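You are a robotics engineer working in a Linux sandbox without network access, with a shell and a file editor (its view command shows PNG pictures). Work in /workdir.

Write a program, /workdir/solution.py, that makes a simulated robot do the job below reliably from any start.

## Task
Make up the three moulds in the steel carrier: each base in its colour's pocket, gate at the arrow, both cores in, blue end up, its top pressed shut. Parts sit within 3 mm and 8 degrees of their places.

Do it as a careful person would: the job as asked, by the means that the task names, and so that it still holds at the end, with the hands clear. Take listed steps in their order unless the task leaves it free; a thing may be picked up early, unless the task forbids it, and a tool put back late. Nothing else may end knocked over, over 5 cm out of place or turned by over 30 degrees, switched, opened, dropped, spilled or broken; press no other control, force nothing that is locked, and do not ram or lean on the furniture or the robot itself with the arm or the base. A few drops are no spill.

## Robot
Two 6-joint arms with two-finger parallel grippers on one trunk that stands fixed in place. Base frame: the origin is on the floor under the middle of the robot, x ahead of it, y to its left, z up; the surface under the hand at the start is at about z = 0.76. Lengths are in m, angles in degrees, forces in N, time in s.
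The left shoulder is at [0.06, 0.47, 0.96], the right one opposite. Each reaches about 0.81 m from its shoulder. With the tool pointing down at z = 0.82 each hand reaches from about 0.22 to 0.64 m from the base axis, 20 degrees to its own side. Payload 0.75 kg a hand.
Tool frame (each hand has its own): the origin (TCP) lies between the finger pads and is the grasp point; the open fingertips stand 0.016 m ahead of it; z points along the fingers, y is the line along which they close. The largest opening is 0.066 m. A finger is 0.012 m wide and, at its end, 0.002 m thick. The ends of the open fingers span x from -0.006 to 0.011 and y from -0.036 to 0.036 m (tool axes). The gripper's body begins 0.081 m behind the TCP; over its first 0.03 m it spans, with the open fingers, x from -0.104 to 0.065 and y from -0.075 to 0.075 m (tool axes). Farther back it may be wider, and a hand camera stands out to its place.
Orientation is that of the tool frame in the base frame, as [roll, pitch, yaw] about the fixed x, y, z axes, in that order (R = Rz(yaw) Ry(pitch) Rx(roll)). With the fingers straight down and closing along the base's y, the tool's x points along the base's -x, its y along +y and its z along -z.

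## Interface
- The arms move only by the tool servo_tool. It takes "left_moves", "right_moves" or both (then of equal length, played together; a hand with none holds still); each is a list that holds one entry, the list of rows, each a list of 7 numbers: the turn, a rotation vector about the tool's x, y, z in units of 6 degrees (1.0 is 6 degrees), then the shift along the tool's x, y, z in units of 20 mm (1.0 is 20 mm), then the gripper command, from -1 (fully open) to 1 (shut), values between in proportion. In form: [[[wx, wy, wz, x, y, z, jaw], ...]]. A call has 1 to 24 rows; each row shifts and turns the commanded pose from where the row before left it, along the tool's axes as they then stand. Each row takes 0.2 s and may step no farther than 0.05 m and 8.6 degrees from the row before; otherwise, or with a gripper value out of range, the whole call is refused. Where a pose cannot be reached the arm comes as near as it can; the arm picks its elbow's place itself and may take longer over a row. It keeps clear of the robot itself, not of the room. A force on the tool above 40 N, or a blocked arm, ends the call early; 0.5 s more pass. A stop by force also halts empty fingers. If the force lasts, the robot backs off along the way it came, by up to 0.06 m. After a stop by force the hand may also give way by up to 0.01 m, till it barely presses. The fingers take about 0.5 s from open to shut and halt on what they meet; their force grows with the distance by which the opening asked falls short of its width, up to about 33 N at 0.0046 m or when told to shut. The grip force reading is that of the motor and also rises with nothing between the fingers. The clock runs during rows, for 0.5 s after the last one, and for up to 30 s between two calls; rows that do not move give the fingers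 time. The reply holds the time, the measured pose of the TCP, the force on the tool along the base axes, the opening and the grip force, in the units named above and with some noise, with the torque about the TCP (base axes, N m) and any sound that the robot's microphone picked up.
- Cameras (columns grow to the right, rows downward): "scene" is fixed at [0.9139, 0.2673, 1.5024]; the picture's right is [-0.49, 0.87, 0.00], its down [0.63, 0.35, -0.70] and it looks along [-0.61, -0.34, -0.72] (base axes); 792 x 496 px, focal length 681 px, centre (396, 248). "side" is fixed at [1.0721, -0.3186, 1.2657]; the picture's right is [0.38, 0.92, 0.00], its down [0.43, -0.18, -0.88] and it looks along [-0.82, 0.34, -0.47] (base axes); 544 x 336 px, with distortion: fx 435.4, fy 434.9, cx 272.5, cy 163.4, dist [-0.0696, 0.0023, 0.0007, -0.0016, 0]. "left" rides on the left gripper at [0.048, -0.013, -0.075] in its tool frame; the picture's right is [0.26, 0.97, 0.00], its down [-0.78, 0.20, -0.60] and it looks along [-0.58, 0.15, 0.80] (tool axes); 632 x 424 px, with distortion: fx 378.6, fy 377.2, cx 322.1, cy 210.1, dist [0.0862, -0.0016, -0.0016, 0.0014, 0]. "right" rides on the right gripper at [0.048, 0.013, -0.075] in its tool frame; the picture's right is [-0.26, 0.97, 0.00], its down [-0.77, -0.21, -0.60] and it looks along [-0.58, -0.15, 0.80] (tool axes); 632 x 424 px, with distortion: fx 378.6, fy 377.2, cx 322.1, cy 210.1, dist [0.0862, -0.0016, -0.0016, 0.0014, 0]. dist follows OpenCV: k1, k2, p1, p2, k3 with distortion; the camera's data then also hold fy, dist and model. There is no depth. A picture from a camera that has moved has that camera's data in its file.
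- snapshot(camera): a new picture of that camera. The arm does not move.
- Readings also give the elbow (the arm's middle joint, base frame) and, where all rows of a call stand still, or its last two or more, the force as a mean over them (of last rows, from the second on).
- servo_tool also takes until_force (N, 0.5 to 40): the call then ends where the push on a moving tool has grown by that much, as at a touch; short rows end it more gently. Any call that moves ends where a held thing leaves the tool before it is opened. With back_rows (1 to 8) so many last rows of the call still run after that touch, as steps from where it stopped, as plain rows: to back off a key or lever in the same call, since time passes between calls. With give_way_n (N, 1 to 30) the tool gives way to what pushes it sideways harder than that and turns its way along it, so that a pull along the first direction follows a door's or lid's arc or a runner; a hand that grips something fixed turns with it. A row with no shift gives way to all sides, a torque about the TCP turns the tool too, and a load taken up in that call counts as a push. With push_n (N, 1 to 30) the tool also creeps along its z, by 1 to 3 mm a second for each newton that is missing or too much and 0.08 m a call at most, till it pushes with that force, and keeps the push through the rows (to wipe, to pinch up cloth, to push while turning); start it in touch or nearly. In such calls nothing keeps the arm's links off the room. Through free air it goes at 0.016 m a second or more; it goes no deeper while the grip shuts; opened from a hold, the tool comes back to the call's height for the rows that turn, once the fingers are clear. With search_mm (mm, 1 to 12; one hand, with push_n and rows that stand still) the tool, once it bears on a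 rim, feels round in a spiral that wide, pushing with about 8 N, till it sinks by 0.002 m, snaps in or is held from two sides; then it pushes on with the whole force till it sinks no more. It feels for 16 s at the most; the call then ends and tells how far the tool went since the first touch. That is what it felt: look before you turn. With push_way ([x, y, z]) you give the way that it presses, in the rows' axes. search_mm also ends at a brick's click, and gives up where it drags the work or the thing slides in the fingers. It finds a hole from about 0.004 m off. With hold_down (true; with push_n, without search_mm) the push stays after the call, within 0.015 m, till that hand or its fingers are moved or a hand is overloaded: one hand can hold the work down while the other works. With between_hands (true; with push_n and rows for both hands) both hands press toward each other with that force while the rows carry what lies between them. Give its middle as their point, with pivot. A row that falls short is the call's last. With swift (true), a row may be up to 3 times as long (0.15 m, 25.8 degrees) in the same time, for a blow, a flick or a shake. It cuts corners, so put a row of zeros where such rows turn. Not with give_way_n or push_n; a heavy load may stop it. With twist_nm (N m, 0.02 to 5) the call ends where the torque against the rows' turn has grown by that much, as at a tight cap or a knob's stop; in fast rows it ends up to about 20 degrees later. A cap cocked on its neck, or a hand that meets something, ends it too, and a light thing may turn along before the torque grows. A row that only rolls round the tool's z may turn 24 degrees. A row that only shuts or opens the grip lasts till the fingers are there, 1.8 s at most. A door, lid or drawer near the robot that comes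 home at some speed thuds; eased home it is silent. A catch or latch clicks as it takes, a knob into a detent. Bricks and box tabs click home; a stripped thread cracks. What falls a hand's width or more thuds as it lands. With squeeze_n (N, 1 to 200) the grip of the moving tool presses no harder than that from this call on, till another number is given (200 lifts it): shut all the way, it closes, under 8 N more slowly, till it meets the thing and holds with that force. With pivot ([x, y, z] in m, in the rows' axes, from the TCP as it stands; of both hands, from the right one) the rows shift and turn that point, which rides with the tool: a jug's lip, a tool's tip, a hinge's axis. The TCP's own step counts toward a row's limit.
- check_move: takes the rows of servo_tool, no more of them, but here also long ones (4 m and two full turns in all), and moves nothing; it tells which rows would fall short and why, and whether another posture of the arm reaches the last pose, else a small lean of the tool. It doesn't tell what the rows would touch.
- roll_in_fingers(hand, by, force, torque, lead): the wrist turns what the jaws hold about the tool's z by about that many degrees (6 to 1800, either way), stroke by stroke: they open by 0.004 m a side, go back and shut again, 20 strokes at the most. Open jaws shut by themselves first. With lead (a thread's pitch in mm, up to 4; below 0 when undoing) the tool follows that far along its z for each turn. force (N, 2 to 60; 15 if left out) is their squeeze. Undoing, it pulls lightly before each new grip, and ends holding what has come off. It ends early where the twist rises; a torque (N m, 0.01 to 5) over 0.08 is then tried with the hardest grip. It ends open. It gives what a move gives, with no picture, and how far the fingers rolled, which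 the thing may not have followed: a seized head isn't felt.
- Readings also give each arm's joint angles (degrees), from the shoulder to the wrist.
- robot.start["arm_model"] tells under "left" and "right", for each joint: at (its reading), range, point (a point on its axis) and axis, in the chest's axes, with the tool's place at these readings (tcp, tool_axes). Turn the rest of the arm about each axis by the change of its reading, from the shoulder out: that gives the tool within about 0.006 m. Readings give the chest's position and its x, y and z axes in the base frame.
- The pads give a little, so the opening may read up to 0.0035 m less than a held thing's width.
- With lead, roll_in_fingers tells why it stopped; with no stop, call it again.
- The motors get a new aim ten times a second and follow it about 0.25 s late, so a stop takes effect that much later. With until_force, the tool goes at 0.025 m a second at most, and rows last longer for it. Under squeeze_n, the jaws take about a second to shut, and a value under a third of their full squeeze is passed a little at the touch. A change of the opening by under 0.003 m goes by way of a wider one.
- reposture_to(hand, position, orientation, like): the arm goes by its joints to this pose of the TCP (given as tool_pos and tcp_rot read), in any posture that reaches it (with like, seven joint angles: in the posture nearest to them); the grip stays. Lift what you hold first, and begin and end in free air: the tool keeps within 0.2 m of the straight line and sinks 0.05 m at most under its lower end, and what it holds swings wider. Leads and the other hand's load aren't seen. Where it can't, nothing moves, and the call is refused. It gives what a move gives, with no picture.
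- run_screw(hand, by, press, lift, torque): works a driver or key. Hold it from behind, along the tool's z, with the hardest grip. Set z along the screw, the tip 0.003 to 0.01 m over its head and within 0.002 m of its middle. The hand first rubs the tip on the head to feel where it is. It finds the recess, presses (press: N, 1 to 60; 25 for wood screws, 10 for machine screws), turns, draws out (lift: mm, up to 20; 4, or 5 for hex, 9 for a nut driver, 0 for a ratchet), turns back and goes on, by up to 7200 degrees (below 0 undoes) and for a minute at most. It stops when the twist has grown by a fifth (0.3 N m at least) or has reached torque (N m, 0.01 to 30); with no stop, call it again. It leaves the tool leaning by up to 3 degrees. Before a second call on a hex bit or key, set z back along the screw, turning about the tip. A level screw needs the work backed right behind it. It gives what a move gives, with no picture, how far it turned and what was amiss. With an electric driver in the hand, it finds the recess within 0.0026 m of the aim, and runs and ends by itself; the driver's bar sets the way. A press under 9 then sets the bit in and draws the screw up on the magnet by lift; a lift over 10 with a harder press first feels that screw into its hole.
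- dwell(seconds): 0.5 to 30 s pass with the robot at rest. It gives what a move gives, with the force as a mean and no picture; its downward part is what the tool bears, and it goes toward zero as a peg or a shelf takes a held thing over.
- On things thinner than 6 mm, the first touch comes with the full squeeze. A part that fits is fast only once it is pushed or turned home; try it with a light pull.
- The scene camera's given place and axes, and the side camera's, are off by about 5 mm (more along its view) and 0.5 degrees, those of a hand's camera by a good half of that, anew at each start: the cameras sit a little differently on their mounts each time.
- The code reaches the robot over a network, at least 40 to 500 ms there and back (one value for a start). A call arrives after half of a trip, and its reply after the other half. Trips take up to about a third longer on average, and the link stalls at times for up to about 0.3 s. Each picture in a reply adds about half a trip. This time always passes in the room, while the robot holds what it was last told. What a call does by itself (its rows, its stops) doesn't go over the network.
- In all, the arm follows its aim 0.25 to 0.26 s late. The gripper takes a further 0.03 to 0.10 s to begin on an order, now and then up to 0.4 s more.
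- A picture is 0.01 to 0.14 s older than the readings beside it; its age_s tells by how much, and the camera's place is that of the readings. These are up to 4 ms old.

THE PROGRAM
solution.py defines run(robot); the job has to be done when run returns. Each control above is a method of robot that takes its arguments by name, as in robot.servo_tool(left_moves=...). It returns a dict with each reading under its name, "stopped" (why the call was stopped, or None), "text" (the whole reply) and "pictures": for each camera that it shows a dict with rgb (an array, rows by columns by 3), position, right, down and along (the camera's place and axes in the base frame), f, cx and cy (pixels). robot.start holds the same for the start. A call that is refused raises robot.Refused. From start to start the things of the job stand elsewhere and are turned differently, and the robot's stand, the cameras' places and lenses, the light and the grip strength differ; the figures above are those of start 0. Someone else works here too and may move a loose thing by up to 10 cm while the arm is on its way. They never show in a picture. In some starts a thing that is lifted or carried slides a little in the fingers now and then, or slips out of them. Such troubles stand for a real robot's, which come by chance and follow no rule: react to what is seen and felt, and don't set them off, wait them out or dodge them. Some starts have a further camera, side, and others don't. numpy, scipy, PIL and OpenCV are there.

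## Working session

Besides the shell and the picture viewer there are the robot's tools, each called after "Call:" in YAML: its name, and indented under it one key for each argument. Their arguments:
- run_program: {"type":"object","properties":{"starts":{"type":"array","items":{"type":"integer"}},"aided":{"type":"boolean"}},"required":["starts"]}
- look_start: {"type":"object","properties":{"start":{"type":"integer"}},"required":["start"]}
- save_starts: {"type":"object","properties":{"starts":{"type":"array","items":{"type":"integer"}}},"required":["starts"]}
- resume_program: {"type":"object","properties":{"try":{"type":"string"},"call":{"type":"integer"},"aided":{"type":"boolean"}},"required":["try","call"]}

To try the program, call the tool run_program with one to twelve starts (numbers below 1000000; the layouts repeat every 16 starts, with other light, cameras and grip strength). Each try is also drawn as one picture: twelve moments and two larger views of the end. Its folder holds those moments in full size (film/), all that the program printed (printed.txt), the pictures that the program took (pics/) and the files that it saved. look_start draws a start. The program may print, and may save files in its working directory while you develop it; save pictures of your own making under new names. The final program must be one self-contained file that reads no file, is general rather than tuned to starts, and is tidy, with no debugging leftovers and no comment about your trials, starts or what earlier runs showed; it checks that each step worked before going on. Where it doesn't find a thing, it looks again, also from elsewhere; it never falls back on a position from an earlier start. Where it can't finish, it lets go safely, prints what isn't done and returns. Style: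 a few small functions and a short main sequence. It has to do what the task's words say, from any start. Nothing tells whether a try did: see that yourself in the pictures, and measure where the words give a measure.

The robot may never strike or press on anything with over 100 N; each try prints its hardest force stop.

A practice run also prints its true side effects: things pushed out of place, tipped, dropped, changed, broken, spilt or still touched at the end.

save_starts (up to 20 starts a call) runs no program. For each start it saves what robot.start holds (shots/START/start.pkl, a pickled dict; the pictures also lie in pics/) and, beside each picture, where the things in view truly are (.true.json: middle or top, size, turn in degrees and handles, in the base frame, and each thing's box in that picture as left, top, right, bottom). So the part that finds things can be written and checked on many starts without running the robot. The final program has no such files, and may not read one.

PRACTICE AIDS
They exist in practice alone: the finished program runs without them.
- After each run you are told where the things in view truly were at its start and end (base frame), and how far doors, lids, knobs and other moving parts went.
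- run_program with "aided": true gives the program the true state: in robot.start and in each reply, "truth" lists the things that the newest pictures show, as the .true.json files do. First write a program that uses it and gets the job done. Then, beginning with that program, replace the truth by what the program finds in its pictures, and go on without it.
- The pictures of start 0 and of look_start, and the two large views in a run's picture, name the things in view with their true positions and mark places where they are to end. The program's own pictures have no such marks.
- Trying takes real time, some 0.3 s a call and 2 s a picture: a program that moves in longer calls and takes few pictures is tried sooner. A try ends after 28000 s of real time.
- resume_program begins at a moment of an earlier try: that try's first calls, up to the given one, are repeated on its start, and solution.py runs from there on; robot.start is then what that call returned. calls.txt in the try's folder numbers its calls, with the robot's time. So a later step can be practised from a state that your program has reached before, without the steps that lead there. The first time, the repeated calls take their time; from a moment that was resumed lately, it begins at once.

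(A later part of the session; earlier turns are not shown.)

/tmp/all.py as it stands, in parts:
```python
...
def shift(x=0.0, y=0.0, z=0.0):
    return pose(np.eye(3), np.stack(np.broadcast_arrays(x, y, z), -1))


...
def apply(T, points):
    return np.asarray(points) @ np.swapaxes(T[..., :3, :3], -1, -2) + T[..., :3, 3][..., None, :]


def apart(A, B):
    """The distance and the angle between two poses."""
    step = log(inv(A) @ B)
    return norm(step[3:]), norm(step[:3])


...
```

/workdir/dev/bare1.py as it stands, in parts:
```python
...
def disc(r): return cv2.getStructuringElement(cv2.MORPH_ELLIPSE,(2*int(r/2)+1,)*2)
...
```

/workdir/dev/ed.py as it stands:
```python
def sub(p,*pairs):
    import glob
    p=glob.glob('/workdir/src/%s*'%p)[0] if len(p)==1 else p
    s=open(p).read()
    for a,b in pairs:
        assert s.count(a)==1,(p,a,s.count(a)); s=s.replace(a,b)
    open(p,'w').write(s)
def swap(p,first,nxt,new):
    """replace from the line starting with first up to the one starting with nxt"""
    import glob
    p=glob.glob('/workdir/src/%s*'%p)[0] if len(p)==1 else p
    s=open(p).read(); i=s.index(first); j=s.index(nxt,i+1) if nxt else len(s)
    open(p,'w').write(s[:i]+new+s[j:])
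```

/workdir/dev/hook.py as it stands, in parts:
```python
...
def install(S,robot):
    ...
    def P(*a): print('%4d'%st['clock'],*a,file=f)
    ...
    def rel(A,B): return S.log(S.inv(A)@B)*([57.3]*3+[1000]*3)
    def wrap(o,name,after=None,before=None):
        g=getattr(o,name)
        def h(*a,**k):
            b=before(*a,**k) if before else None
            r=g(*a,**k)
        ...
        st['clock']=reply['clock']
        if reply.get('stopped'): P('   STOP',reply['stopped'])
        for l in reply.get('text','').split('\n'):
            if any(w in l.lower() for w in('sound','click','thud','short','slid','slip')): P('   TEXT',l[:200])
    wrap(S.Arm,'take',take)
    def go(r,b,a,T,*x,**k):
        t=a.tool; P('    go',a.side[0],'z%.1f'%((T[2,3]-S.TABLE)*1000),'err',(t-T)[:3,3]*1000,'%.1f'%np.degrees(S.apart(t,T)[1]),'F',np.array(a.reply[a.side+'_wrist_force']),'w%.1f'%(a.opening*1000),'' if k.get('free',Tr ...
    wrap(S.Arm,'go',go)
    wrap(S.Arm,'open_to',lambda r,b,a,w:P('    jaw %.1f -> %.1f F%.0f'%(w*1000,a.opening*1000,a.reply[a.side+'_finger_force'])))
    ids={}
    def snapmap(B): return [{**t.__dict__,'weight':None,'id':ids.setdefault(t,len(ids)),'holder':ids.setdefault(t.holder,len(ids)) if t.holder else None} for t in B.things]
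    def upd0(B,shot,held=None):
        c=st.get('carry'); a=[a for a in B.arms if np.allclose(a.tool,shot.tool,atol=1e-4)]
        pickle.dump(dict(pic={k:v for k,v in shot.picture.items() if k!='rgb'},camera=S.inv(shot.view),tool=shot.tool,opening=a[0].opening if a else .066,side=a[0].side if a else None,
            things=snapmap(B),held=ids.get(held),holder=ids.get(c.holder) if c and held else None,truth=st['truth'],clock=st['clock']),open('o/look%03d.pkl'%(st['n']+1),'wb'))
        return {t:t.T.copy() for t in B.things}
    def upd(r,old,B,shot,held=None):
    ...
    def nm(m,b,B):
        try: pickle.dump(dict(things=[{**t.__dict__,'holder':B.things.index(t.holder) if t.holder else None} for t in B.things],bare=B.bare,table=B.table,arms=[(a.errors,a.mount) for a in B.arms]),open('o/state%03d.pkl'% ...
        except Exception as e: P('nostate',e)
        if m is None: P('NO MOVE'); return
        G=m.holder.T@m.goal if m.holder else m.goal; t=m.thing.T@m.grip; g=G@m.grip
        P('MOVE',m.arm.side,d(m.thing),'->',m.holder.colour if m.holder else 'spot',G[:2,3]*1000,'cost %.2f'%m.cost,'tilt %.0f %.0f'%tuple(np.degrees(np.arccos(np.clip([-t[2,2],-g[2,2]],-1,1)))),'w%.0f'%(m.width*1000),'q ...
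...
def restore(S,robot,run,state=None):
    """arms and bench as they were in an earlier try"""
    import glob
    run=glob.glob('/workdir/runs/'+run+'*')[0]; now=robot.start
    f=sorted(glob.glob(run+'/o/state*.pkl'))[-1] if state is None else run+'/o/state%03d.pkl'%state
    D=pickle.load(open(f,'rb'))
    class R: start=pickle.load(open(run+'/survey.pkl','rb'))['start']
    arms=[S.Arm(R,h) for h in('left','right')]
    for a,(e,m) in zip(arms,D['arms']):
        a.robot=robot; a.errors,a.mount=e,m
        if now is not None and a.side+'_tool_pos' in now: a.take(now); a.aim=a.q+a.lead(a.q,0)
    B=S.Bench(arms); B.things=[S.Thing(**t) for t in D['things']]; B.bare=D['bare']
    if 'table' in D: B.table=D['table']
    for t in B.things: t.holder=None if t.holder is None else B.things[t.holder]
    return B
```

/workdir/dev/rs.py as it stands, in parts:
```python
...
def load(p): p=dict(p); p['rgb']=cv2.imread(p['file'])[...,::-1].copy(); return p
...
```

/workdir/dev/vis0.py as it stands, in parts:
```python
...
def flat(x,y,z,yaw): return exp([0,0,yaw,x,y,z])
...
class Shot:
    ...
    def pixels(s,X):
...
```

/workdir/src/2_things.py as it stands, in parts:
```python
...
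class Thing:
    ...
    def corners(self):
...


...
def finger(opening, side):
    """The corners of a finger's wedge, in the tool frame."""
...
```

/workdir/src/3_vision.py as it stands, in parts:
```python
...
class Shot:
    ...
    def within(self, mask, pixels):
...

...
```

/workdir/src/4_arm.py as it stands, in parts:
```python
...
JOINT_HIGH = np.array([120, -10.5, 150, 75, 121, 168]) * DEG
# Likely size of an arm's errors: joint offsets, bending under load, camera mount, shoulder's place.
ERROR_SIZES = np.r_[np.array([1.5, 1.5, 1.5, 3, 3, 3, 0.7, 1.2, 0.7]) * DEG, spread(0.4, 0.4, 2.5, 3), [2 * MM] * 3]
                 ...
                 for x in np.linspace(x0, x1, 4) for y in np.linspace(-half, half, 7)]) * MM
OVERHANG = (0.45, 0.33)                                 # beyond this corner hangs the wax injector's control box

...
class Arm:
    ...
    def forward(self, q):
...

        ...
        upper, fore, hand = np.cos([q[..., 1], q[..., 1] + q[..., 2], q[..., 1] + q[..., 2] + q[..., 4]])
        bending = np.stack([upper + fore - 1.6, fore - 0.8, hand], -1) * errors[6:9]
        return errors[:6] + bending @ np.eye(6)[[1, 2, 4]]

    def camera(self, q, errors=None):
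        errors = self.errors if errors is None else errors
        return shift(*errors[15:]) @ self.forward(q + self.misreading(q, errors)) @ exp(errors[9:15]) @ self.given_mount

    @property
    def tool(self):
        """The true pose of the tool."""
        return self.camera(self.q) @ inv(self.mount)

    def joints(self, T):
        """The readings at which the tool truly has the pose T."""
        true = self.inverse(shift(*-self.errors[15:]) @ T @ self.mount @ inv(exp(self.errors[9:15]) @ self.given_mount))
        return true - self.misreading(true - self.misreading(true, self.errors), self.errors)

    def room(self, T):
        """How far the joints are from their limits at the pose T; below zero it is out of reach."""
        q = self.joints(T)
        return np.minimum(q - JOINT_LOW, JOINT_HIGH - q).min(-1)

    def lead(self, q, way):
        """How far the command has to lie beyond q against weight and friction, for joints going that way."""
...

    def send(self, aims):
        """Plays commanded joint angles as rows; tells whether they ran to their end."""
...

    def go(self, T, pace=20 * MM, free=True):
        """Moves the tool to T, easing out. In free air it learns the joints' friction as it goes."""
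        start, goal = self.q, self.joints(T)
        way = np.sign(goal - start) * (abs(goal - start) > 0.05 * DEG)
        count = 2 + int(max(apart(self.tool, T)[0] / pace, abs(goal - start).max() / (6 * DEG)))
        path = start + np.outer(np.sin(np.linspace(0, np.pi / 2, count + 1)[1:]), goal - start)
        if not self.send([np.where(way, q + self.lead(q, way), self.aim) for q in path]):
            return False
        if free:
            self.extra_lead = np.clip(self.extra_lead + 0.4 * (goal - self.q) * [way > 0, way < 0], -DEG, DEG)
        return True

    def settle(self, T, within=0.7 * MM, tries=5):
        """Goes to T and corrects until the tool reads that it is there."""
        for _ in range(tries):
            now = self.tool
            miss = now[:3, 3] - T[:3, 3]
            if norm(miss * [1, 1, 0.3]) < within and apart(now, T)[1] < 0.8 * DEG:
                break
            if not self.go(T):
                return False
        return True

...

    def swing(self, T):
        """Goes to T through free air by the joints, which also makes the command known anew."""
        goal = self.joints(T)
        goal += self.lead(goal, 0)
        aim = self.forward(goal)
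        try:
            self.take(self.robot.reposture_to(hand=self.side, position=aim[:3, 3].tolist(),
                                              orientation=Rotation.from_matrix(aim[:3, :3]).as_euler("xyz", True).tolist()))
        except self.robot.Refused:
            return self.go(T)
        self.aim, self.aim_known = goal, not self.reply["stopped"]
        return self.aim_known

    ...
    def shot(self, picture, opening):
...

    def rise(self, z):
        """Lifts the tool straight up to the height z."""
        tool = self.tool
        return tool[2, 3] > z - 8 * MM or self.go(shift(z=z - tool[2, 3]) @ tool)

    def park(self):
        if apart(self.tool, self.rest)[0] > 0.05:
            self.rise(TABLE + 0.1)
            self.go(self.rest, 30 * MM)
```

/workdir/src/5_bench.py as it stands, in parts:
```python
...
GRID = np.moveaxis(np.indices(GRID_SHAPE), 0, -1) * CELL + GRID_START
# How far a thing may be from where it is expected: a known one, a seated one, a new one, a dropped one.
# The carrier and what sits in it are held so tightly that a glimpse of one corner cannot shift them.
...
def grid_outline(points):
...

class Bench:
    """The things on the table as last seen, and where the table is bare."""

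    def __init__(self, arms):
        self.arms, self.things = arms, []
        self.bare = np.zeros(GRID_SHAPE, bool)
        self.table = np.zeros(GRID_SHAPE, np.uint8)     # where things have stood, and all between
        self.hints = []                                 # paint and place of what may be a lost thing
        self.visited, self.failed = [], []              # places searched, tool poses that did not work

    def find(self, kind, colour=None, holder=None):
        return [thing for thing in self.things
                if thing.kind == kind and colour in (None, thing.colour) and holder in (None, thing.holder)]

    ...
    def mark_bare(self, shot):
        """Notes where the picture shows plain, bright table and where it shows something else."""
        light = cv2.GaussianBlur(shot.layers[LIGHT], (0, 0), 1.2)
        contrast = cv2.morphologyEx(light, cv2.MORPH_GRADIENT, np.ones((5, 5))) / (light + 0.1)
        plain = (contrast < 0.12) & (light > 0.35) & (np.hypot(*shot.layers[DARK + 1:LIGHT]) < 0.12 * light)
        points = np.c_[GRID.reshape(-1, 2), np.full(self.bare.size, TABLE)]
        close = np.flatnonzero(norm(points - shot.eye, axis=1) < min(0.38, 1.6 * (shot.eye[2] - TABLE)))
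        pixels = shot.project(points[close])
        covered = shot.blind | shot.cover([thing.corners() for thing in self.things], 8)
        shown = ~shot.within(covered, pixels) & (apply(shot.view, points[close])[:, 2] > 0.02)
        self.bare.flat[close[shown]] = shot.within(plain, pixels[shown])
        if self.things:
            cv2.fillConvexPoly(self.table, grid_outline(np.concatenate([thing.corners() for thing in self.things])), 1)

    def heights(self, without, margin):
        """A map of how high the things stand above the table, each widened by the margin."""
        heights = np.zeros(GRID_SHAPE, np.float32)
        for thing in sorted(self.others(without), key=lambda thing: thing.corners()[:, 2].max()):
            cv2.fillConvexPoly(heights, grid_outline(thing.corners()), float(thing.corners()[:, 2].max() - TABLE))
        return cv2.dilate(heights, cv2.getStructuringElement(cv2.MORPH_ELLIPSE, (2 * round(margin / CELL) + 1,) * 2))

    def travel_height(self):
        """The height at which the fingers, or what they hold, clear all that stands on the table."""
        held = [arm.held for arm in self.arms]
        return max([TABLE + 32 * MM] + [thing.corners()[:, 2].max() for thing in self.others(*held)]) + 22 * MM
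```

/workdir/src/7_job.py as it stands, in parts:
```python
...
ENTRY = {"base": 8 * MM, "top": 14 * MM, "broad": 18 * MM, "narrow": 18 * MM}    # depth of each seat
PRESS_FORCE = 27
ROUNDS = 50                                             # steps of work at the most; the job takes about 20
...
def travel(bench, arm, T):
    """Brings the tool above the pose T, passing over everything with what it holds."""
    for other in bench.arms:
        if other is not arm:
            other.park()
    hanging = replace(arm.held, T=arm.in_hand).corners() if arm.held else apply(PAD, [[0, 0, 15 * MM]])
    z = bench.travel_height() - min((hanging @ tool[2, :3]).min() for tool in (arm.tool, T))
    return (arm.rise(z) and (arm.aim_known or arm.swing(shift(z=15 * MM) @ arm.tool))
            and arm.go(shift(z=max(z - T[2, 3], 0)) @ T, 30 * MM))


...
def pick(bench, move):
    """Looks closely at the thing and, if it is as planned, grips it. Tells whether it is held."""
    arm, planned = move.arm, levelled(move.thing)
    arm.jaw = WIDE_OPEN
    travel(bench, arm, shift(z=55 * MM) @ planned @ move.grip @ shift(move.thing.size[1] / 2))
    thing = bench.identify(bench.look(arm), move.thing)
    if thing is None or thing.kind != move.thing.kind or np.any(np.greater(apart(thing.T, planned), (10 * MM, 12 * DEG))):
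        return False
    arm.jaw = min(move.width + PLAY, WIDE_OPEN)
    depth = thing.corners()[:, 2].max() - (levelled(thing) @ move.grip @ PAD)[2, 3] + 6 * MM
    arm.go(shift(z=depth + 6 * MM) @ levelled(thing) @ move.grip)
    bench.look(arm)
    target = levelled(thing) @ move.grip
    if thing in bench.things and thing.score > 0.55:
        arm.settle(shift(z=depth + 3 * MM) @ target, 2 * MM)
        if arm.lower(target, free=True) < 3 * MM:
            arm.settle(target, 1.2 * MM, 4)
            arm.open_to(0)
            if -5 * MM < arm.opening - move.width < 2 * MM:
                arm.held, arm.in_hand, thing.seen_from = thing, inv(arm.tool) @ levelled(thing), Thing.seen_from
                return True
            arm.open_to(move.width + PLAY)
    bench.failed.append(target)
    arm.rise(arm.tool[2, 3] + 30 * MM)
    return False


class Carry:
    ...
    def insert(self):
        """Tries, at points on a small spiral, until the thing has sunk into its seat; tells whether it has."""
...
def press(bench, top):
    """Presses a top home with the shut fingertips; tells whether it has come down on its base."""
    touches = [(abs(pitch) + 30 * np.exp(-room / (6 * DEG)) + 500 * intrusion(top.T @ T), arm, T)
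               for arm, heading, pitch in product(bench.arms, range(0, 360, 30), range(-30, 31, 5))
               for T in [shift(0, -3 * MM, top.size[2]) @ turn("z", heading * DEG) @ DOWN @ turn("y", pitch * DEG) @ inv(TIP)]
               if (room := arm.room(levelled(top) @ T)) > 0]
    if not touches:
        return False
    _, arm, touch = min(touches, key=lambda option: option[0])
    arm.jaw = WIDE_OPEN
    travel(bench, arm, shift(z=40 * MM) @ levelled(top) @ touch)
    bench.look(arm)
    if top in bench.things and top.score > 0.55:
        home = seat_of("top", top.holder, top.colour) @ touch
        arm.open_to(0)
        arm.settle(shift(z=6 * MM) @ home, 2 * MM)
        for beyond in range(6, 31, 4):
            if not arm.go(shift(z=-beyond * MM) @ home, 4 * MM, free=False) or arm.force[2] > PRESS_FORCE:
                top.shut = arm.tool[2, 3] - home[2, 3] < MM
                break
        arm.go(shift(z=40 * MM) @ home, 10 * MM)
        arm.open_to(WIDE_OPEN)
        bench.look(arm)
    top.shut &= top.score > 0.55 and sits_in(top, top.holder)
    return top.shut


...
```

```bash
cd /workdir; sed -n 1512,1530p runs/011_start17/log.txt | cut -c1-170; python3 - <<'E'
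import sys;sys.path.insert(0,'dev')
from ed import *
sub('4',('''OVERHANG = (0.45, 0.33) ''','''TRUNK = 0.2                                             # the wrists keep this far from the robot's axis
OVERHANG = (0.45, 0.33) '''),
('''# Likely size of an arm's errors''','''STIFFNESS = np.array([43, 265, 227, 10, 37, 10])        # of the joints' motors, in N m per radian
# Likely size of an arm's errors'''),
('''        q = self.joints(T)
        return np.minimum(q - JOINT_LOW, JOINT_HIGH - q).min(-1)
''','''        q, wrist = self.joints(T), T[..., :2, 3] - self.links[2] * T[..., :2, 2]
        return np.minimum(np.minimum(q - JOINT_LOW, JOINT_HIGH - q).min(-1), 5 * (norm(wrist, axis=-1) - TRUNK))

    def lowest(self, T):
        """How low the gripper, or what it holds, hangs at the pose T."""
        points = [BODY, finger(self.jaw, -1), finger(self.jaw, 1)]
        if self.held:
            points.append(replace(self.held, T=self.in_hand).corners())
        return apply(T, np.concatenate(points))[..., 2].min(-1)
'''))
swap('4','    def go(self','    def settle(','''    def path(self, T, pace):
        """Joint readings on the way to T, easing out, and lifted where the tool would dip between the ends."""
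        goal = self.joints(T)
        count = 2 + int(max(apart(self.tool, T)[0] / pace, abs(goal - self.q).max() / (6 * DEG)))
        share = np.sin(np.linspace(0, np.pi / 2, count + 1))
        tools = self.camera(self.q + np.outer(share, goal - self.q)) @ inv(self.mount)
        lowest = self.lowest(tools)
        return self.joints(shift(z=np.maximum(np.interp(share, (0, 1), lowest[[0, -1]]) - lowest - MM, 0)) @ tools)

    def go(self, T, pace=20 * MM, free=True):
        """Moves the tool to T. In free air it learns the joints' friction as it goes."""
        path = self.path(T, pace)
        ways = np.sign(np.diff(path, axis=0)) * (np.ptp(path, axis=0) > 0.05 * DEG)
        if not self.send([np.where(way, q + self.lead(q, way), self.aim) for q, way in zip(path[1:], ways)]):
            return False
        if free and np.all(ways == ways[0]):
            self.extra_lead = np.clip(self.extra_lead + 0.4 * (path[-1] - self.q) * [ways[0] > 0, ways[0] < 0], -DEG, DEG)
        return True

''')
sub('4',('''    def swing(self''','''    def push(self, force):
        """Pushes straight down with the fingertips: each joint is led by as much as it gives under that force."""
        heights = (self.forward(self.q + 1e-4 * np.eye(7, 6)) @ TIP)[:, 2, 3]
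        aim = self.q + self.lead(self.q, 0) - force * (heights[:6] - heights[6]) / 1e-4 / STIFFNESS
        return self.send(np.linspace(self.aim, aim, 4)[1:])

    def swing(self'''),
('''    def rise(self, z):
        """Lifts the tool straight up to the height z."""
        tool = self.tool
        return tool[2, 3] > z - 8 * MM or self.go(shift(z=z - tool[2, 3]) @ tool)
''','''    def rise(self, z):
        """Lifts the tool straight up until nothing of it hangs below the height z."""
        lift = z - self.lowest(self.tool)
        return lift < 8 * MM or self.go(shift(z=lift) @ self.tool)
'''),('self.rise(TABLE + 0.1)','self.rise(TABLE + 0.085)'))
sub('7',('''    hanging = replace(arm.held, T=arm.in_hand).corners() if arm.held else apply(PAD, [[0, 0, 15 * MM]])
    z = bench.travel_height() - min((hanging @ tool[2, :3]).min() for tool in (arm.tool, T))
''','''    z = bench.travel_height()
'''),('shift(z=max(z - T[2, 3], 0)) @ T','shift(z=max(z - arm.lowest(T), 0)) @ T'),
('    arm.rise(arm.tool[2, 3] + 30 * MM)\n','    arm.go(shift(z=30 * MM) @ arm.tool)\n'))
sub('5',('''        self.bare = np.zeros(GRID_SHAPE, bool)
''','''        self.plain = np.zeros(GRID_SHAPE, np.float32)   # the evidence for and against bare table
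'''),('''    def find(self, kind''','''    @property
    def bare(self):
        return self.plain > 0

    def find(self, kind'''),
('''        """Notes where the picture shows plain, bright table and where it shows something else."""''','''        """Counts where a picture shows a wide stretch of plain table, and less where not, as shadows come and go."""'''),
('''        self.bare.flat[close[shown]] = shot.within(plain, pixels[shown])
''','''        wide, close = np.ones(GRID_SHAPE, np.uint8), close[shown]
        wide.flat[close] = shot.within(plain, pixels[shown])
        wide = cv2.morphologyEx(wide, cv2.MORPH_OPEN, disc(14 * MM))
        self.plain.flat[close] = np.clip(self.plain.flat[close] + np.where(wide.flat[close], 1, -0.5), -1.5, SURE)
        for thing in self.things:
            if thing.kind in ("base", "top") and thing.corners()[:, 2].min() < TABLE + 2 * MM:
                cv2.fillConvexPoly(self.plain, grid_outline(thing.corners()), SURE)
'''),('self.bare.size, TABLE','self.plain.size, TABLE'),
('cv2.getStructuringElement(cv2.MORPH_ELLIPSE, (2 * round(margin / CELL) + 1,) * 2))','disc(margin))'),
('''class Bench:''','''def disc(radius):
    return cv2.getStructuringElement(cv2.MORPH_ELLIPSE, (2 * round(radius / CELL) + 1,) * 2)


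class Bench:'''),
('''# How far a thing may be from where it is expected''','''SURE = 4                                                # the most evidence for bare table that a cell keeps
# How far a thing may be from where it is expected'''),
('+ 22 * MM','+ 25 * MM'))
sub('dev/hook.py',("bare=B.bare,","bare=B.bare,plain=B.plain,"),("B.bare=D['bare']","B.plain=D.get('plain',np.float32(np.where(D['bare'],3,-1)))"),
("'' if k.get('free',True) else 'contact')","'' if k.get('free',x[1] if len(x)>1 else True) else 'contact')"))
E
grep -n " 98[0-9]\.[0-9] s" runs/013_start53/calls.txt; ls runs/013_start53/o/state* | tail -2;  sed -n 972,984p runs/013_start53/log.txt | cut -c1-160
```

```text
1403     go l z67.8 err [ 0.1 -1.3  0.5] 0.3 F [-7.7  7.7 -0.8] w45.2 
1404     go l z67.8 err [ 0.8 -0.4  0.5] 0.3 F [-2.9  2.1 -0.2] w44.9 
1404     held 0.97 [ 0.   0.1  0.1] [-0.1  0.3  0. ]
1404   look 288 
1404     miss [ 0.1 -0.1  0.1  0.7 -0.3 17.3] TRUE tilt 2 yaw -89.0 z 58 rel [ 0.  0.] est [ 0.6 -0.5] z 58.1
1406     go l z62.2 err [ 0.8  1.3  1.3] 0.2 F [ 0.9 -1.5  1. ] w44.8 contact
1407     go l z57.5 err [ 0.7  0.7  3.3] 0.2 F [ 0.2  0.5  3.2] w44.8 contact
1408     go l z54.8 err [ 0.5  0.5  5.5] 0.3 F [-4.7  4.2  5.9] w44.8 contact
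1408     held 0.99 [ 0.  0. -0.] [-0.1  0.   0.1]
1408   look 289 
1408     miss [ 0.   0.3  0.2  0.1  0.7  9.4] TRUE tilt 1 yaw -89.0 z 50 rel [ 0.  0.] est [ 0.1  0.5] z 50.1
1410     go l z54.2 err [-0.2  0.2  4.9] 0.1 F [-0.7  1.8 12. ] w44.8 contact
1410     held 0.98 [-0.2  0.  -0.1] [ 1.1  0.  -0. ]
1410   look 290 
1410     miss [ 0.1 -0.9 -0.  -0.7  0.3  7.8] TRUE tilt 2 yaw -89.0 z 48 rel [-1.  0.] est [-1.   0.1] z 48.6
1412     go l z52.5 err [-0.8  0.1  6. ] 0.5 F [-11.5   9.4   5.2] w44.8 contact
1412     held 0.99 [-0.  -0.  -0.1] [ 0.4 -0.   0. ]
1412   look 291 
1412     miss [ 0.3 -0.7  0.2 -1.2  0.5  8.1] TRUE tilt 2 yaw -89.0 z 48 rel [ 0.  0.] est [-1.4  0.2] z 48.8
711:711 980.2 s servo_tool
712:712 980.3 s snapshot
713:713 981.4 s servo_tool
714:714 983.0 s servo_tool
715:715 984.8 s servo_tool
716:716 985.0 s snapshot
runs/013_start53/o/state168.pkl
runs/013_start53/o/state178.pkl
 979     go l z51.4 err [-0.2 -0.7  2.4] 0.3 F [-0.2 -0.7  5.4] w45.2 
 980     go l z49.3 err [-0.1 -0.9  4.3] 0.3 F [ 0.3 -1.7  8.3] w45.2 
 980     held 0.95 [-0.  -0.   0.1] [-0.1  0.1  0.1]
 980   look 177 
 980     miss [-0.1  0.1  0.1  0.7 -0.2  1.2] TRUE tilt 0 yaw -98.0 z 43 rel [ 1.  0.] est [ 0.8 -0.2] z 43.0
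 981     jaw 55.8 -> 56.2 F0
 983     go l z79.4 err [ 0.8 -1.2  4. ] 0.6 F [ 4.  -2.9 -2.8] w56.2 
 984     go l z101.1 err [-0.6  0.2  0.8] 0.2 F [-8.3  7.5  0.5] w66.1 
 984   look 178 cast 0.79[-0.3  0.3  0.3] babr 0.94[-0.6  0.4  0.6] nabl 0.85[-0.6  0.4  0.6] brbl 0.88[-0.6  0.4  0.6] tobr 0.99[-0.4  0.4  1.1]
 984   PLACED top/br [ 455.6   40.6   42.9] y-98 t0 s0.99 in brown [-0.1 -0.  -0.1 -0.1  0.1  0.5] TRUE tilt 0 yaw -98.0 z 43 rel [ 0.  0.] est [ 0.2  0. ] z 42
 984 NO MOVE
 995     go l z220.0 err [ 0.4 -0.5  3.7] 0.5 F [ 4.5 -2.9  0.8] w66.1 
1005     go r z109.0 err [-3.6 -3.  -4.5] 1.1 F [-5.8 -6.8  0.6] w66.3 
```

```bash
cd /workdir; python3 - <<'E'
import sys;sys.path.insert(0,'dev')
from ed import *
sub('7',('''        for beyond in range(6, 31, 4):
            if not arm.go(shift(z=-beyond * MM) @ home, 4 * MM, free=False) or arm.force[2] > PRESS_FORCE:
                top.shut = arm.tool[2, 3] - home[2, 3] < MM
                break
''','''        arm.go(home, 4 * MM, free=False)
        for force in PRESS_FORCES:
            if not arm.push(force):
                break
        top.shut = arm.force[2] > 0.7 * max(PRESS_FORCES) and arm.tool[2, 3] - home[2, 3] < MM
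'''),('PRESS_FORCE = 27','PRESS_FORCES = (8, 16, 24, 32, 32)'))
sub('dev/hook.py',("    wrap(S.Arm,'open_to'","    wrap(S.Arm,'push',lambda r,b,a,f:P('    push',f,'tip',((a.tool@S.TIP)[:3,3]-[0,0,.76])*1000,'moved',rel(b,a.tool),'F',np.array(a.force),'M',np.array(a.reply[a.side+'_wrist_torque'])*10,'dq',np.degrees(a.aim-a.q)),lambda a,f:a.tool)\n    wrap(S.Arm,'open_to'"))
E
cat > solution.py <<'E'
import sys;sys.path.insert(0,'/workdir/dev')
import hook,dbg
def run(robot):
    S=dbg.load(); hook.install(S,robot); B=hook.restore(S,robot,'013_start53',178)
    for t in B.find('top'): S.press(B,t)
    for a in B.arms: a.park()
E
```

```text
(no output)
```

Call:
resume_program:
  try: "013_start53"
  call: 716
  aided: true

```text
start 53: the program ran to its end; ended at 1079 s after 49 calls; force stops 0; side effects: none; picture: runs/014_start53/film.png
truly, at the start (base frame, m): steel mould carrier middle [0.457, 0.038, 0.767], turned -98.0 degrees; pink mould base middle [0.326, 0.109, 0.774], turned 87.0 degrees; broad blue-tipped core middle [0.476, -0.125, 0.781], turned -90.0 degrees; narrow blue-tipped core middle [0.377, -0.133, 0.776], turned -147.0 degrees; brown mould base middle [0.332, 0.025, 0.774], turned -101.0 degrees; broad blue-tipped core middle [0.519, -0.126, 0.776], turned 107.0 degrees; narrow blue-tipped core middle [0.436, -0.165, 0.781], turned -90.0 degrees; purple mould base middle [0.375, 0.222, 0.774], turned 128.0 degrees; broad blue-tipped core middle [0.519, -0.205, 0.776], turned 167.0 degrees; narrow blue-tipped core middle [0.39, -0.196, 0.776], turned 29.0 degrees; pink mould top middle [0.416, -0.317, 0.77], turned 60.0 degrees; brown mould top middle [0.341, -0.067, 0.77], turned -18.0 degrees; purple mould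 top middle [0.316, -0.18, 0.77], turned -87.0 degrees; core stand middle [0.456, -0.165, 0.767], turned -90.0 degrees; bench scale tare button middle [0.584, -0.275, 0.779], slid to -0.0 (shut 0.0, open 0.002); wax ring middle [0.591, -0.01, 0.767], turned -104.0 degrees
truly, at the end (base frame, m): steel mould carrier middle [0.457, 0.038, 0.767], turned -98.0 degrees; pink mould base middle [0.463, 0.112, 0.78], turned -98.0 degrees; broad blue-tipped core middle [0.449, -0.035, 0.79], turned -99.0 degrees; narrow blue-tipped core middle [0.438, 0.041, 0.79], turned -98.0 degrees; brown mould base middle [0.453, 0.039, 0.78], turned -98.0 degrees; broad blue-tipped core middle [0.459, 0.038, 0.79], turned 82.0 degrees; narrow blue-tipped core middle [0.429, -0.032, 0.79], turned -98.0 degrees; purple mould base middle [0.443, -0.035, 0.78], turned -98.0 degrees; broad blue-tipped core middle [0.469, 0.111, 0.79], turned -98.0 degrees; narrow blue-tipped core middle [0.448, 0.114, 0.79], turned 82.0 degrees; pink mould top middle [0.463, 0.112, 0.803], turned -98.0 degrees; brown mould top middle [0.453, 0.039, 0.802], turned -98.0 degrees; purple mould top middle [0.443, -0.035, 0.802], turned -98.0 degrees; core stand middle [0.454, -0.166, 0.767], turned -90.0 degrees; bench scale tare button middle [0.584, -0.275, 0.779], slid to -0.0 (shut 0.0, open 0.002); rubber stamp middle [0.59, -0.39, 0.796], turned -84.0 degrees
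truly, parts that move: bench scale tare button slides from 0 (shut) to 2 (open) mm: -0 at the start, -0 to -0 on the way, -0 at the end
```

```bash
cd /workdir; cut -c1-230 runs/014_start53/log.txt; cat runs/014_start53/printed.txt
```

```text
 995     go l z220.0 err [ 3.3 -0.7 -3.8] 0.8 F [ 3.3 -2.7  0.3] w66.0 
1006     go r z109.0 err [-0.7 -0.1 -0.1] 0.1 F [-10.3 -12.5  -1.6] w65.7 
1006   look 1 cast 0.93[-0.3 -0.3  0.4] bapu 0.99[ 0.1 -0.4  0.6] nabl 0.67[ 0.1 -0.4  0.6] brbl 0.92[ 0.1 -0.4  0.6] topu 1.00[ 0.1 -0.4  0.7]
1008     jaw 0.0 -> 0.1 F18
1009     go r z75.0 err [ 1.   0.9  2.1] 0.4 F [ 2.2  3.3  3. ] w0.1 
1011     go r z69.0 err [ 0.3  0.1  0.6] 0.3 F [  3.5   5.6  11.4] w0.1 contact
1012     push 8 tip [443.5 -32.2  53.2] moved [ 0.2 -0.1  0.1 -0.1 -0.  -0.1] F [ 5.2  4.   8.8] M [ 0.2 -0.8  0.3] dq [ 0.1 -0.6  0.2  0.5  0.  -0. ]
1013     push 16 tip [443.4 -32.3  53.3] moved [ 0.6 -0.1  0.1 -0.1  0.2 -0. ] F [  2.8   0.1  13.3] M [ 1.5 -2.   0.6] dq [ 0.2  0.6  0.3  0.8  0.4  0.2]
1014     push 24 tip [443.4 -32.4  53.4] moved [ 1.  -0.2  0.3 -0.   0.4 -0.1] F [  6.6   3.   20. ] M [ 1.5 -2.1  0.5] dq [ 0.4  1.8  0.6  0.8  0.7  0.2]
1015     push 32 tip [443.1 -32.5  53.4] moved [ 0.9 -0.5  0.3 -0.2  0.3 -0. ] F [  9.3   7.3  26.3] M [ 2.9 -3.1  0.7] dq [ 0.4  2.4  2.   0.7  0.   0.2]
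1017     push 32 tip [442.8 -32.8  53.2] moved [ 0.6 -0.3  0.1 -0.3  0.4  0.2] F [ 12.6  11.   28.1] M [ 1.4 -1.3  0.2] dq [ 0.3  2.5  1.8  0.3  0.2  0.3]
1019     go r z109.0 err [ 0.2 -0.6 -1.9] 0.2 F [ 3.3  4.2 -3.8] w0.1 
1020     jaw 66.0 -> 65.8 F0
1020   look 2 cast 0.92[-0.5 -0.5 -0.1] bapu 1.00[-1.1 -0.4  0. ] nabl 0.67[-1.1 -0.3  0. ] brbl 0.92[-1.2 -0.4  0. ] topu 1.00[-1.2 -0.4  0. ]
1020   PRESS purple True  1.00 [ 0.  -0.  -0.1  0.1  0.3  0.6] TRUE tilt 0 yaw -98.0 z 42 rel [ 0.  0.] est [ 0.3 -0.1] z 43.2
1031     go r z220.0 err [ 0.9 -0.   0.7] 0.5 F [ 5.6  3.7  2. ] w65.8 
1040     go l z109.5 err [-2.5 -0.  -0.3] 0.4 F [-5.1  5.1  1.2] w66.0 
1040   look 3 cast 0.90[ 0.6  0.7  0. ] bapi 0.96[ 0.2  0.8  0.2] nabl 0.95[ 0.2  0.7  0.2] brbl 0.82[ 0.2  0.8  0.2] topi 0.99[ 0.4  0.9  0.6]
1041     jaw 0.0 -> 0.0 F18
1043     go l z75.2 err [-0.5  0.5 -0.5] 0.3 F [ 0.8 -0.8  2.1] w0.0 
1044     go l z69.2 err [-0.2  1.1  0.4] 0.1 F [-6.9  5.3  2.4] w0.0 contact
1045     push 8 tip [ 462.   114.8   53. ] moved [-0.3 -0.  -0.   0.2  0.3  0.2] F [ 7.  -6.2  9.6] M [ 1.2  0.1  0.2] dq [-0.1 -0.5  0.1 -0.4  0.3 -0.1]
1046     push 16 tip [ 461.8  114.8   53. ] moved [-0.4 -0.1 -0.1 -0.1 -0.2 -0.1] F [ 5.7 -1.7 13.7] M [-0.3 -1.5 -0.9] dq [-0.1  0.6  0.4 -0.8  0.5 -0.1]
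1048     push 24 tip [ 461.8  114.9   53. ] moved [-0.3 -0.5 -0.4  0.1 -0.1 -0. ] F [ 8.4 -4.5 21.4] M [ 0.5 -1.7 -0.9] dq [-0.2  1.3  1.4 -0.9  0.1 -0. ]
1049     push 32 tip [ 461.8  115.    53. ] moved [-0.7 -0.5 -0.3  0.2 -0.2 -0.1] F [10.2 -6.  28.5] M [ 0.5 -2.5 -0.7] dq [-0.3  2.5  1.4 -0.8  0.7 -0.3]
1050     push 32 tip [ 461.8  114.6   52.9] moved [-0.3 -0.6 -0.2 -0.   0.2  0.1] F [12.6 -8.5 29.1] M [ 1.  -1.9 -1.2] dq [-0.2  2.1  2.1 -0.4  0.  -0.3]
1052     go l z109.2 err [ 1.  -0.5  3.4] 0.4 F [-0.1  0.8 -3.1] w0.0 
1053     jaw 66.0 -> 66.1 F0
1053   look 4 cast 0.92[ 0.1  0.3 -0.3] bapi 0.99[-0.   0.3 -0.3] nabl 0.95[-0.   0.3 -0.3] brbl 0.82[-0.   0.3 -0.3] topi 0.99[-0.   0.3 -0.3]
1053   PRESS pink True  0.99 [-0.  -0.   0.  -0.1 -0.1  0.8] TRUE tilt 0 yaw -98.0 z 43 rel [ 0.  0.] est [-0.1  0.1] z 43.2
1056     go l z109.7 err [ 0.7  0.9 -1.6] 0.4 F [-8.9 10.4 -0.8] w66.1 
1056   look 5 cast 0.91[-0.3 -0.5 -0.1] babr 0.97[-0.3 -0.5 -0.1] nabl 0.85[-0.3 -0.5 -0.1] brbl 0.88[-0.3 -0.5 -0.1] tobr 0.97[-0.2 -0.5  0. ]
1057     jaw 0.0 -> 0.0 F18
1058     go l z74.8 err [ 0.3 -0.3  1.7] 0.3 F [ 1.1 -2.7  2.6] w0.0 
1059     go l z68.8 err [-0.2 -0.4  0.3] 0.2 F [ 4.2 -4.7  7.5] w0.0 contact
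1061     push 8 tip [ 451.9   40.6   51.7] moved [ 0.   0.  -0.  -0.1 -0.2  0.9] F [ 1.2  1.6  3.2] M [-1.  -1.5 -0.2] dq [-0.  -0.6  0.1 -0.6  0.2  0. ]
1062     push 16 tip [ 450.9   40.8   51.5] moved [-0.3 -0.3 -0.1 -0.9 -0.2  0.1] F [ 8.4 -6.9 15.3] M [ 1.1 -0.1  0.4] dq [-0.1  0.5  0.5 -0.7  0.1 -0. ]
1063     push 24 tip [ 450.6   40.8   51.7] moved [-0.7 -0.5 -0.3 -0.2 -0.1 -0.2] F [ 5.1 -2.1 18.8] M [-0.9 -2.8 -0.5] dq [-0.3  1.4  1.4 -0.6  0.1 -0.1]
1064     push 32 tip [ 450.4   40.9   51.8] moved [-0.7 -0.2 -0.1 -0.2 -0.3 -0.1] F [ 14.6 -11.7  28.7] M [-0.1 -1.9  0. ] dq [-0.2  2.8  1.3 -0.7  0.7 -0.2]
1065     push 32 tip [ 450.    41.    51.8] moved [-0.3 -0.2 -0.  -0.3 -0.1  0. ] F [ 11.6 -10.8  29. ] M [-0.1 -2.  -0.2] dq [-0.1  2.5  1.9 -0.6  0.2 -0.2]
1067     go l z108.8 err [ 0.7  0.5  0.8] 0.3 F [ 0.5 -0.5 -2.9] w0.0 
1069     jaw 66.0 -> 65.6 F0
1069   look 6 cast 0.91[ 0.   0.3 -0.1] babr 0.97[ 0.   0.4 -0.3] nabl 0.85[-0.   0.4 -0.3] brbl 0.88[ 0.   0.4 -0.3] tobr 0.98[-0.2  0.4 -0.7]
1069   PRESS brown True  0.98 [ 0.   0.   0.1  0.1  0.   0.5] TRUE tilt 0 yaw -98.0 z 42 rel [ 0.  0.] est [-0.  -0.1] z 42.5
1078     go l z220.0 err [-1.1 -0.3  0.4] 0.5 F [ 3.6 -2.8  1.4] w65.6 
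```

```bash
cd /workdir; cat > /tmp/k.py <<'E'
import sys;sys.path.insert(0,'/workdir/dev')
from rs import *
import re
S=dbg.load(); B=hook.restore(S,NoRobot,'013_start53',178); A={a.side:a for a in B.arms}
rows=[[np.array(x.split(),float) for x in re.findall(r'\[([^\]]*)\]',l.replace('-',' -'))] for l in open('runs/014_start53/log.txt') if 'push' in l]
for k,n in enumerate((1,3,5)):
    L=pickle.load(open('runs/014_start53/o/look%03d.pkl'%n,'rb')); a=A[L['side']]; q=a.joints(S.shift(z=-.04)@L['tool']); T=a.forward(q)
    J=np.array([np.r_[(a.forward(q+1e-5*e)-T)[:3,3],S.log(a.forward(q+1e-5*e)@S.inv(T))[:3]]/1e-5 for e in np.eye(6)])
    print(L['side'],np.degrees(q).round(),'tilt',np.degrees(np.arccos(-T[2,2])).round(),'lever',J[:,2],a.links)
    for tip,mv,F,M,dq in rows[5*k:5*k+5]: print('   tau',-J@np.r_[F,M/10],'dq',dq)
E
python3 /tmp/k.py
```

```text
right [  50.  -20.   28.   -4.   83. -147.] tilt 4.0 lever [ 0.   -0.58 -0.29 -0.01  0.    0.  ] [ 0.31  0.3   0.2 ]
   tau [ 0.71  6.04  4.19  0.46  1.31  0.02] dq [ 0.1 -0.6  0.2  0.5  0.  -0. ]
   tau [ 1.13  8.21  4.6   0.65  0.57  0.04] dq [ 0.2  0.6  0.3  0.8  0.4  0.2]
   tau [  1.69  12.74   7.7    0.96   1.48   0.03] dq [ 0.4  1.8  0.6  0.8  0.7  0.2]
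   tau [  1.21  17.24  10.93   0.91   2.63   0.04] dq [ 0.4  2.4  2.   0.7  0.   0.2]
   tau [  1.28  18.72  12.42   0.92   3.38   0.01] dq [ 0.3  2.5  1.8  0.3  0.2  0.3]
left [-43. -33.  53.   3.  71. 119.] tilt 3.0 lever [ 0.   -0.54 -0.28  0.01  0.    0.  ] [ 0.31  0.3   0.2 ]
   tau [-0.07  6.27  5.4  -0.23  1.75  0.02] dq [-0.1 -0.5  0.1 -0.4  0.3 -0.1]
   tau [-1.28  8.16  5.56 -0.74  1.15 -0.08] dq [-0.1  0.6  0.4 -0.8  0.5 -0.1]
   tau [-1.14 12.75  8.84 -0.85  1.86 -0.08] dq [-0.2  1.3  1.4 -0.9  0.1 -0. ]
   tau [-1.21 16.92 11.59 -0.98  2.37 -0.06] dq [-0.3  2.5  1.4 -0.8  0.7 -0.3]
   tau [-1.03 17.61 12.72 -0.98  2.98 -0.11] dq [-0.2  2.1  2.1 -0.4  0.  -0.3]
left [-49. -21.  28.   3.  83. 144.] tilt 3.0 lever [ 0.   -0.58 -0.29  0.01  0.    0.  ] [ 0.31  0.3   0.2 ]
   tau [-1.12  1.98  1.02 -0.47  0.08 -0.01] dq [-0.  -0.6  0.1 -0.6  0.2  0. ]
   tau [-0.94 10.22  6.99 -0.61  2.01  0.04] dq [-0.1  0.5  0.5 -0.7  0.1 -0. ]
   tau [-1.32 11.82  6.97 -0.85  1.18 -0.03] dq [-0.3  1.4  1.4 -0.6  0.1 -0.1]
   tau [-1.68 19.22 12.99 -1.12  3.72  0.01] dq [-0.2  2.8  1.3 -0.7  0.7 -0.2]
   tau [-0.73 19.05 12.45 -0.8   3.2  -0.01] dq [-0.1  2.5  1.9 -0.6  0.2 -0.2]
```

```bash
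cd /workdir; grep -E "MOVE|SEARCH|NEW|LOST|PLACED|PICKED|NOTE" runs/013_start41/log.txt | cut -c1-150 | awk '{if($2=="SEARCH"){printf "S(%s %s %s) ",$4,$5,$6}else print}' | cut -c1-420; python3 -c "
import json
for t in json.load(open('shots/9/pics/000_scene.true.json'))['things']:
    if 'core' in t['name']: print(t['name'],t['centre'],t['yaw'],t['tilt'])"
```

```text
  92     NEW carrier/st [ 459.3  159.9    7. ] y-83 t0 s0.95
  92     NEW base/pi [ 310.6  208.5   13.2] y-7 t1 s0.95
  92     NEW base/pu [ 347.7  379.5   12.7] y-25 t0 s0.98
  92     NEW base/br [ 326.3  103.7   13. ] y-35 t0 s0.97
  92     NEW top/br [ 344.7    6.4    7.7] y-91 t1 s0.99
  92     NEW top/pu [324.6 -97.1  10.8] y166 t0 s1.00
  92     NEW narrow/bl [435.3 -65.3  21.4] y90 t0 s0.91 sunk
  92     NEW narrow/bl [ 389.4 -109.    15.2] y73 t0 s0.94
  92     NEW narrow/bl [387.  -75.8  16.2] y121 t0 s0.90
  92     NEW top/pi [ 401.9 -195.6    9.3] y-96 t0 s1.00
  92     NEW broad/bl [507.7 -59.5  15.7] y-122 t0 s0.84
  92     NEW broad/bl [532.9 -99.9   8.3] y86 t90 s0.89
S(0.437 -0.074 0.13) S(0.389 -0.078 0.13) S(0.518 -0.004 0.13)  124     NEW broad/bl [515.5  -0.7  16.6] y49 t0 s0.91
 124 MOVE left base/br [ 325.9  103.1   13.2] y-34 t0 s0.95 -> steel [ 455.7  159.3] cost 1.76 tilt 0 0 w46 q [-36. -38.  68.  -5.  60. 140.] cpu 0.1
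 183   PLACED base/br [ 456.   159.2   18.1] y-83 t0 s0.84 in steel [ 0.  -0.2  0.2  0.2  0.4 -0.1] TRUE tilt 0 yaw -83.0 z 20 rel [-3. -1.] est [-3.5
 183 MOVE left base/pi [ 310.   208.9   12.6] y-7 t0 s0.93 -> steel [ 447.  233.] cost 1.76 tilt 0 0 w46 q [-29. -45.  82.  -5.  54. -34.] cpu 0.0
 234   PLACED base/pi [ 446.3  233.4   18.6] y-83 t0 s0.91 in steel [-0.  -0.   0.1  0.1 -0.   0. ] TRUE tilt 0 yaw -83.0 z 20 rel [-13.  73.] est [-1
 234 MOVE left base/pu [ 347.7  379.5   12.7] y-25 t0 s0.98 -> steel [ 462.9   86.5] cost 1.81 tilt 0 0 w46 q [-42. -27.  48.  -5.  70. 134.] cpu 0.0
 303   PLACED base/pu [ 464.9   85.8   18.5] y-83 t0 s0.88 in steel [-0.  -0.1 -0.   0.   0.2 -0. ] TRUE tilt 0 yaw -83.0 z 20 rel [  6. -74.] est [  
 303 MOVE left narrow/bl [387.5 -75.9  17.6] y120 t0 s0.89 sunk -> pink [ 432.5  230.7] cost 1.84 tilt 15 15 w15 q [ -35.  -43.   75.    6.   69. -135
 368   PLACED narrow/bl [ 432.8  230.5   29.9] y-84 t0 s0.72 in pink [ 0.  -0.   0.  -0.1  0.  -0. ] TRUE tilt 0 yaw 97.0 z 30 rel [-14.  -1.] est [-1
 368 MOVE left broad/bl [ 515.3    0.5   15.5] y49 t0 s0.93 -> brown [ 462.3  159.7] cost 1.98 tilt 20 20 w12 q [-42. -45.  81.  18.  44. -61.] cpu 5.
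 418   PLACED broad/bl [ 461.8  159.5   29.7] y97 t0 s0.94 in brown [   0.    -0.  -180.     0.2    0.3    0.1] TRUE tilt 0 yaw -82.0 z 30 rel [ 7.  1
 418 MOVE left narrow/bl [435.2 -65.1  21. ] y89 t0 s0.86 sunk -> purple [ 449.3   84. ] cost 2.12 tilt 25 25 w15 q [-36. -41.  74. -32.  42.  67.] cp
 462   PLACED narrow/bl [ 449.2   84.8   29.4] y97 t0 s0.79 in purple [  0.   -0.1 180.    0.1   0.1   0. ] TRUE tilt 0 yaw -83.0 z 30 rel [-14.  -2.]
 462 MOVE left narrow/bl [ 388.1 -107.8   15.5] y72 t0 s0.84 -> brown [ 440.3  158. ] cost 2.82 tilt 30 30 w12 q [-47. -48.  90.  37.  39. -83.] cpu 5
 510   PLACED narrow/bl [ 440.5  157.4   29.6] y97 t0 s0.79 in brown [ -0.   -0.1 180.    0.1   0.1   0. ] TRUE tilt 0 yaw 97.0 z 30 rel [-16.  -2.] e
 510 MOVE left broad/bl [506.9 -58.6  15.7] y-122 t0 s0.70 -> purple [ 470.3   86.8] cost 2.84 tilt 30 30 w12 q [-50. -37.  68.  30.  49. -76.] cpu 6.
 603   PLACED broad/bl [ 471.    86.4   29.4] y-83 t0 s0.93 in purple [-0.  -0.   0.  -0.1 -0.1 -0.1] TRUE tilt 0 yaw -83.0 z 30 rel [ 6.  1.] est [ 5
 603 MOVE right broad/bl [531.1 -98.6   9.5] y84 t90 s0.92 -> spot [ 354. -142.] cost 7.35 tilt 10 10 w12 q [ 50. -46.  88. -14.  40.  56.] cpu 5.0
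 645   PLACED broad/bl [ 371.1 -140.3    9.2] y90 t90 s0.85 [ 0.2 -0.  -0.1  1.7  0.2  1.1] TRUE tilt 90 yaw 91.0 z 9
 645 MOVE right broad/bl [ 371.1 -140.3    9.2] y90 t90 s0.85 -> spot [ 292.  148.] cost 5.11 tilt 40 50 w12 q [ 58. -15.  38.  54.  54. -94.] cpu 5.5
 656   NOT PICKED
S(0.420 0.000 0.21) S(0.300 0.000 0.21) S(0.420 -0.120 0.21) S(0.420 0.120 0.21) S(0.540 0.000 0.21) S(0.300 -0.120 0.21) S(0.300 0.120 0.21) S(0.540 -0.120 0.21)  716 MOVE left top/br [ 344.3    5.8    9.4] y-91 t0 s1.00 -> brown [ 456.8  158.6] cost 1.32 tilt 0 0 w46 q [-36. -40.  67.  -5.  63. 140.] cpu 0.1
 774   PLACED top/br [ 456.8  158.7   41.4] y-83 t0 s0.99 in brown [-0.1 -0.  -0.   0.  -0.  -0.1] TRUE tilt 0 yaw -83.0 z 42 rel [ 0.  0.] est [ 0. -
S(0.540 0.120 0.21) S(0.420 -0.240 0.21) S(0.420 0.240 0.21) S(0.300 -0.240 0.21) S(0.300 0.240 0.21) S(0.540 -0.240 0.21) S(0.540 0.240 0.21) S(0.372 -0.140 0.13)  850 MOVE right broad/bl [ 370.4 -140.2    7.6] y90 t90 s0.86 -> spot [ 322.   74.] cost 4.83 tilt 40 50 w12 q [  51.  -24.   58.   59.   54. -108.] c
 866   NOT PICKED
S(0.420 -0.360 0.21) S(0.420 0.360 0.21) S(0.300 -0.360 0.21) S(0.300 0.360 0.21) S(0.540 -0.360 0.21) S(0.540 0.360 0.21) S(0.320 0.460 0.21) S(0.320 -0.460 0.21)  945 MOVE left top/pu [325.3 -97.2  10.1] y166 t0 s0.96 -> purple [ 464.9   85.3] cost 1.75 tilt 15 15 w46 q [-46. -35.  60.   9.  57. 122.] cpu 0.0
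1004   PLACED top/pu [ 465.1   85.5   42.5] y-85 t0 s0.99 in purple [-0.1 -0.  -0.7 -0.1  0.2  0.5] TRUE tilt 0 yaw -85.0 z 43 rel [ 0.  1.] est [ 0.2
S(0.420 0.000 0.21) S(0.300 0.000 0.21) S(0.420 -0.120 0.21) S(0.420 0.120 0.21) S(0.540 0.000 0.21) S(0.300 -0.120 0.21) S(0.300 0.120 0.21) S(0.540 -0.120 0.21) 1069 NO MOVE
S(0.540 0.120 0.21) S(0.420 -0.240 0.21) S(0.420 0.240 0.21) S(0.300 -0.240 0.21) S(0.300 0.240 0.21) S(0.540 -0.240 0.21) S(0.540 0.240 0.21) S(0.371 -0.143 0.13) 1177 MOVE right broad/bl [ 370.2 -140.1    7.5] y90 t90 s0.86 -> spot [ 322.   34.] cost 4.75 tilt 40 50 w12 q [  48.  -30.   68.   61.   53. -116.] c
1226   NOT PLACED broad/bl [ 323.5   36.3   17.1] y-150 t1 s0.00 [-0.6  0.3 -0.5 -2.6 -1.4  1.1] TRUE tilt 0 yaw -150.0 z 16
S(0.324 0.036 0.13) 1239     NEW broad/bl [ 325.    35.8   16.1] y30 t0 s0.86
1239 MOVE left broad/bl [ 325.    35.8   16.1] y30 t0 s0.86 -> pink [ 454.3  232.6] cost 1.01 tilt 0 0 w12 q [-29. -46.  80.  -5.  57. -33.] cpu 0.0
1275   PLACED broad/bl [ 453.2  232.5   30.1] y97 t0 s0.72 in pink [   0.    -0.  -180.     0.3    0.1   -0. ] TRUE tilt 0 yaw -83.0 z 30 rel [ 6.  0.
1275 MOVE right top/pi [ 401.9 -195.5   10.2] y-96 t0 s1.00 -> spot [324. -20.] cost 2.42 tilt 0 0 w46 q [  61.  -33.   61.   -2.   60. -122.] cpu 0.7
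1317   PLACED top/pi [325.  -19.5  10.6] y90 t0 s1.00 [ 0.1  0.   0.2  0.5 -1.   0.6] TRUE tilt 0 yaw 91.0 z 10
1317 MOVE left top/pi [325.  -19.5  10.6] y90 t0 s1.00 -> pink [ 447.1  232.1] cost 1.03 tilt 0 0 w46 q [-29. -47.  81.  -5.  56. -34.] cpu 0.0
1377   PLACED top/pi [ 447.2  232.1   41.7] y-84 t0 s1.00 in pink [-0.1  0.  -0.1 -0.   0.  -0. ] TRUE tilt 0 yaw -83.0 z 42 rel [ 0.  0.] est [ 0.  0
1377 NO MOVE
broad blue-tipped core [0.516, 0.001, 0.776] -131.0 0
narrow blue-tipped core [0.388, -0.076, 0.776] -59.0 0
broad blue-tipped core [0.508, -0.058, 0.776] -122.0 0
narrow blue-tipped core [0.436, -0.065, 0.781] -90.0 0
broad blue-tipped core [0.533, -0.098, 0.769] 86.0 90
narrow blue-tipped core [0.39, -0.108, 0.776] 73.0 0
core stand [0.456, -0.065, 0.767] -90.0 0
```

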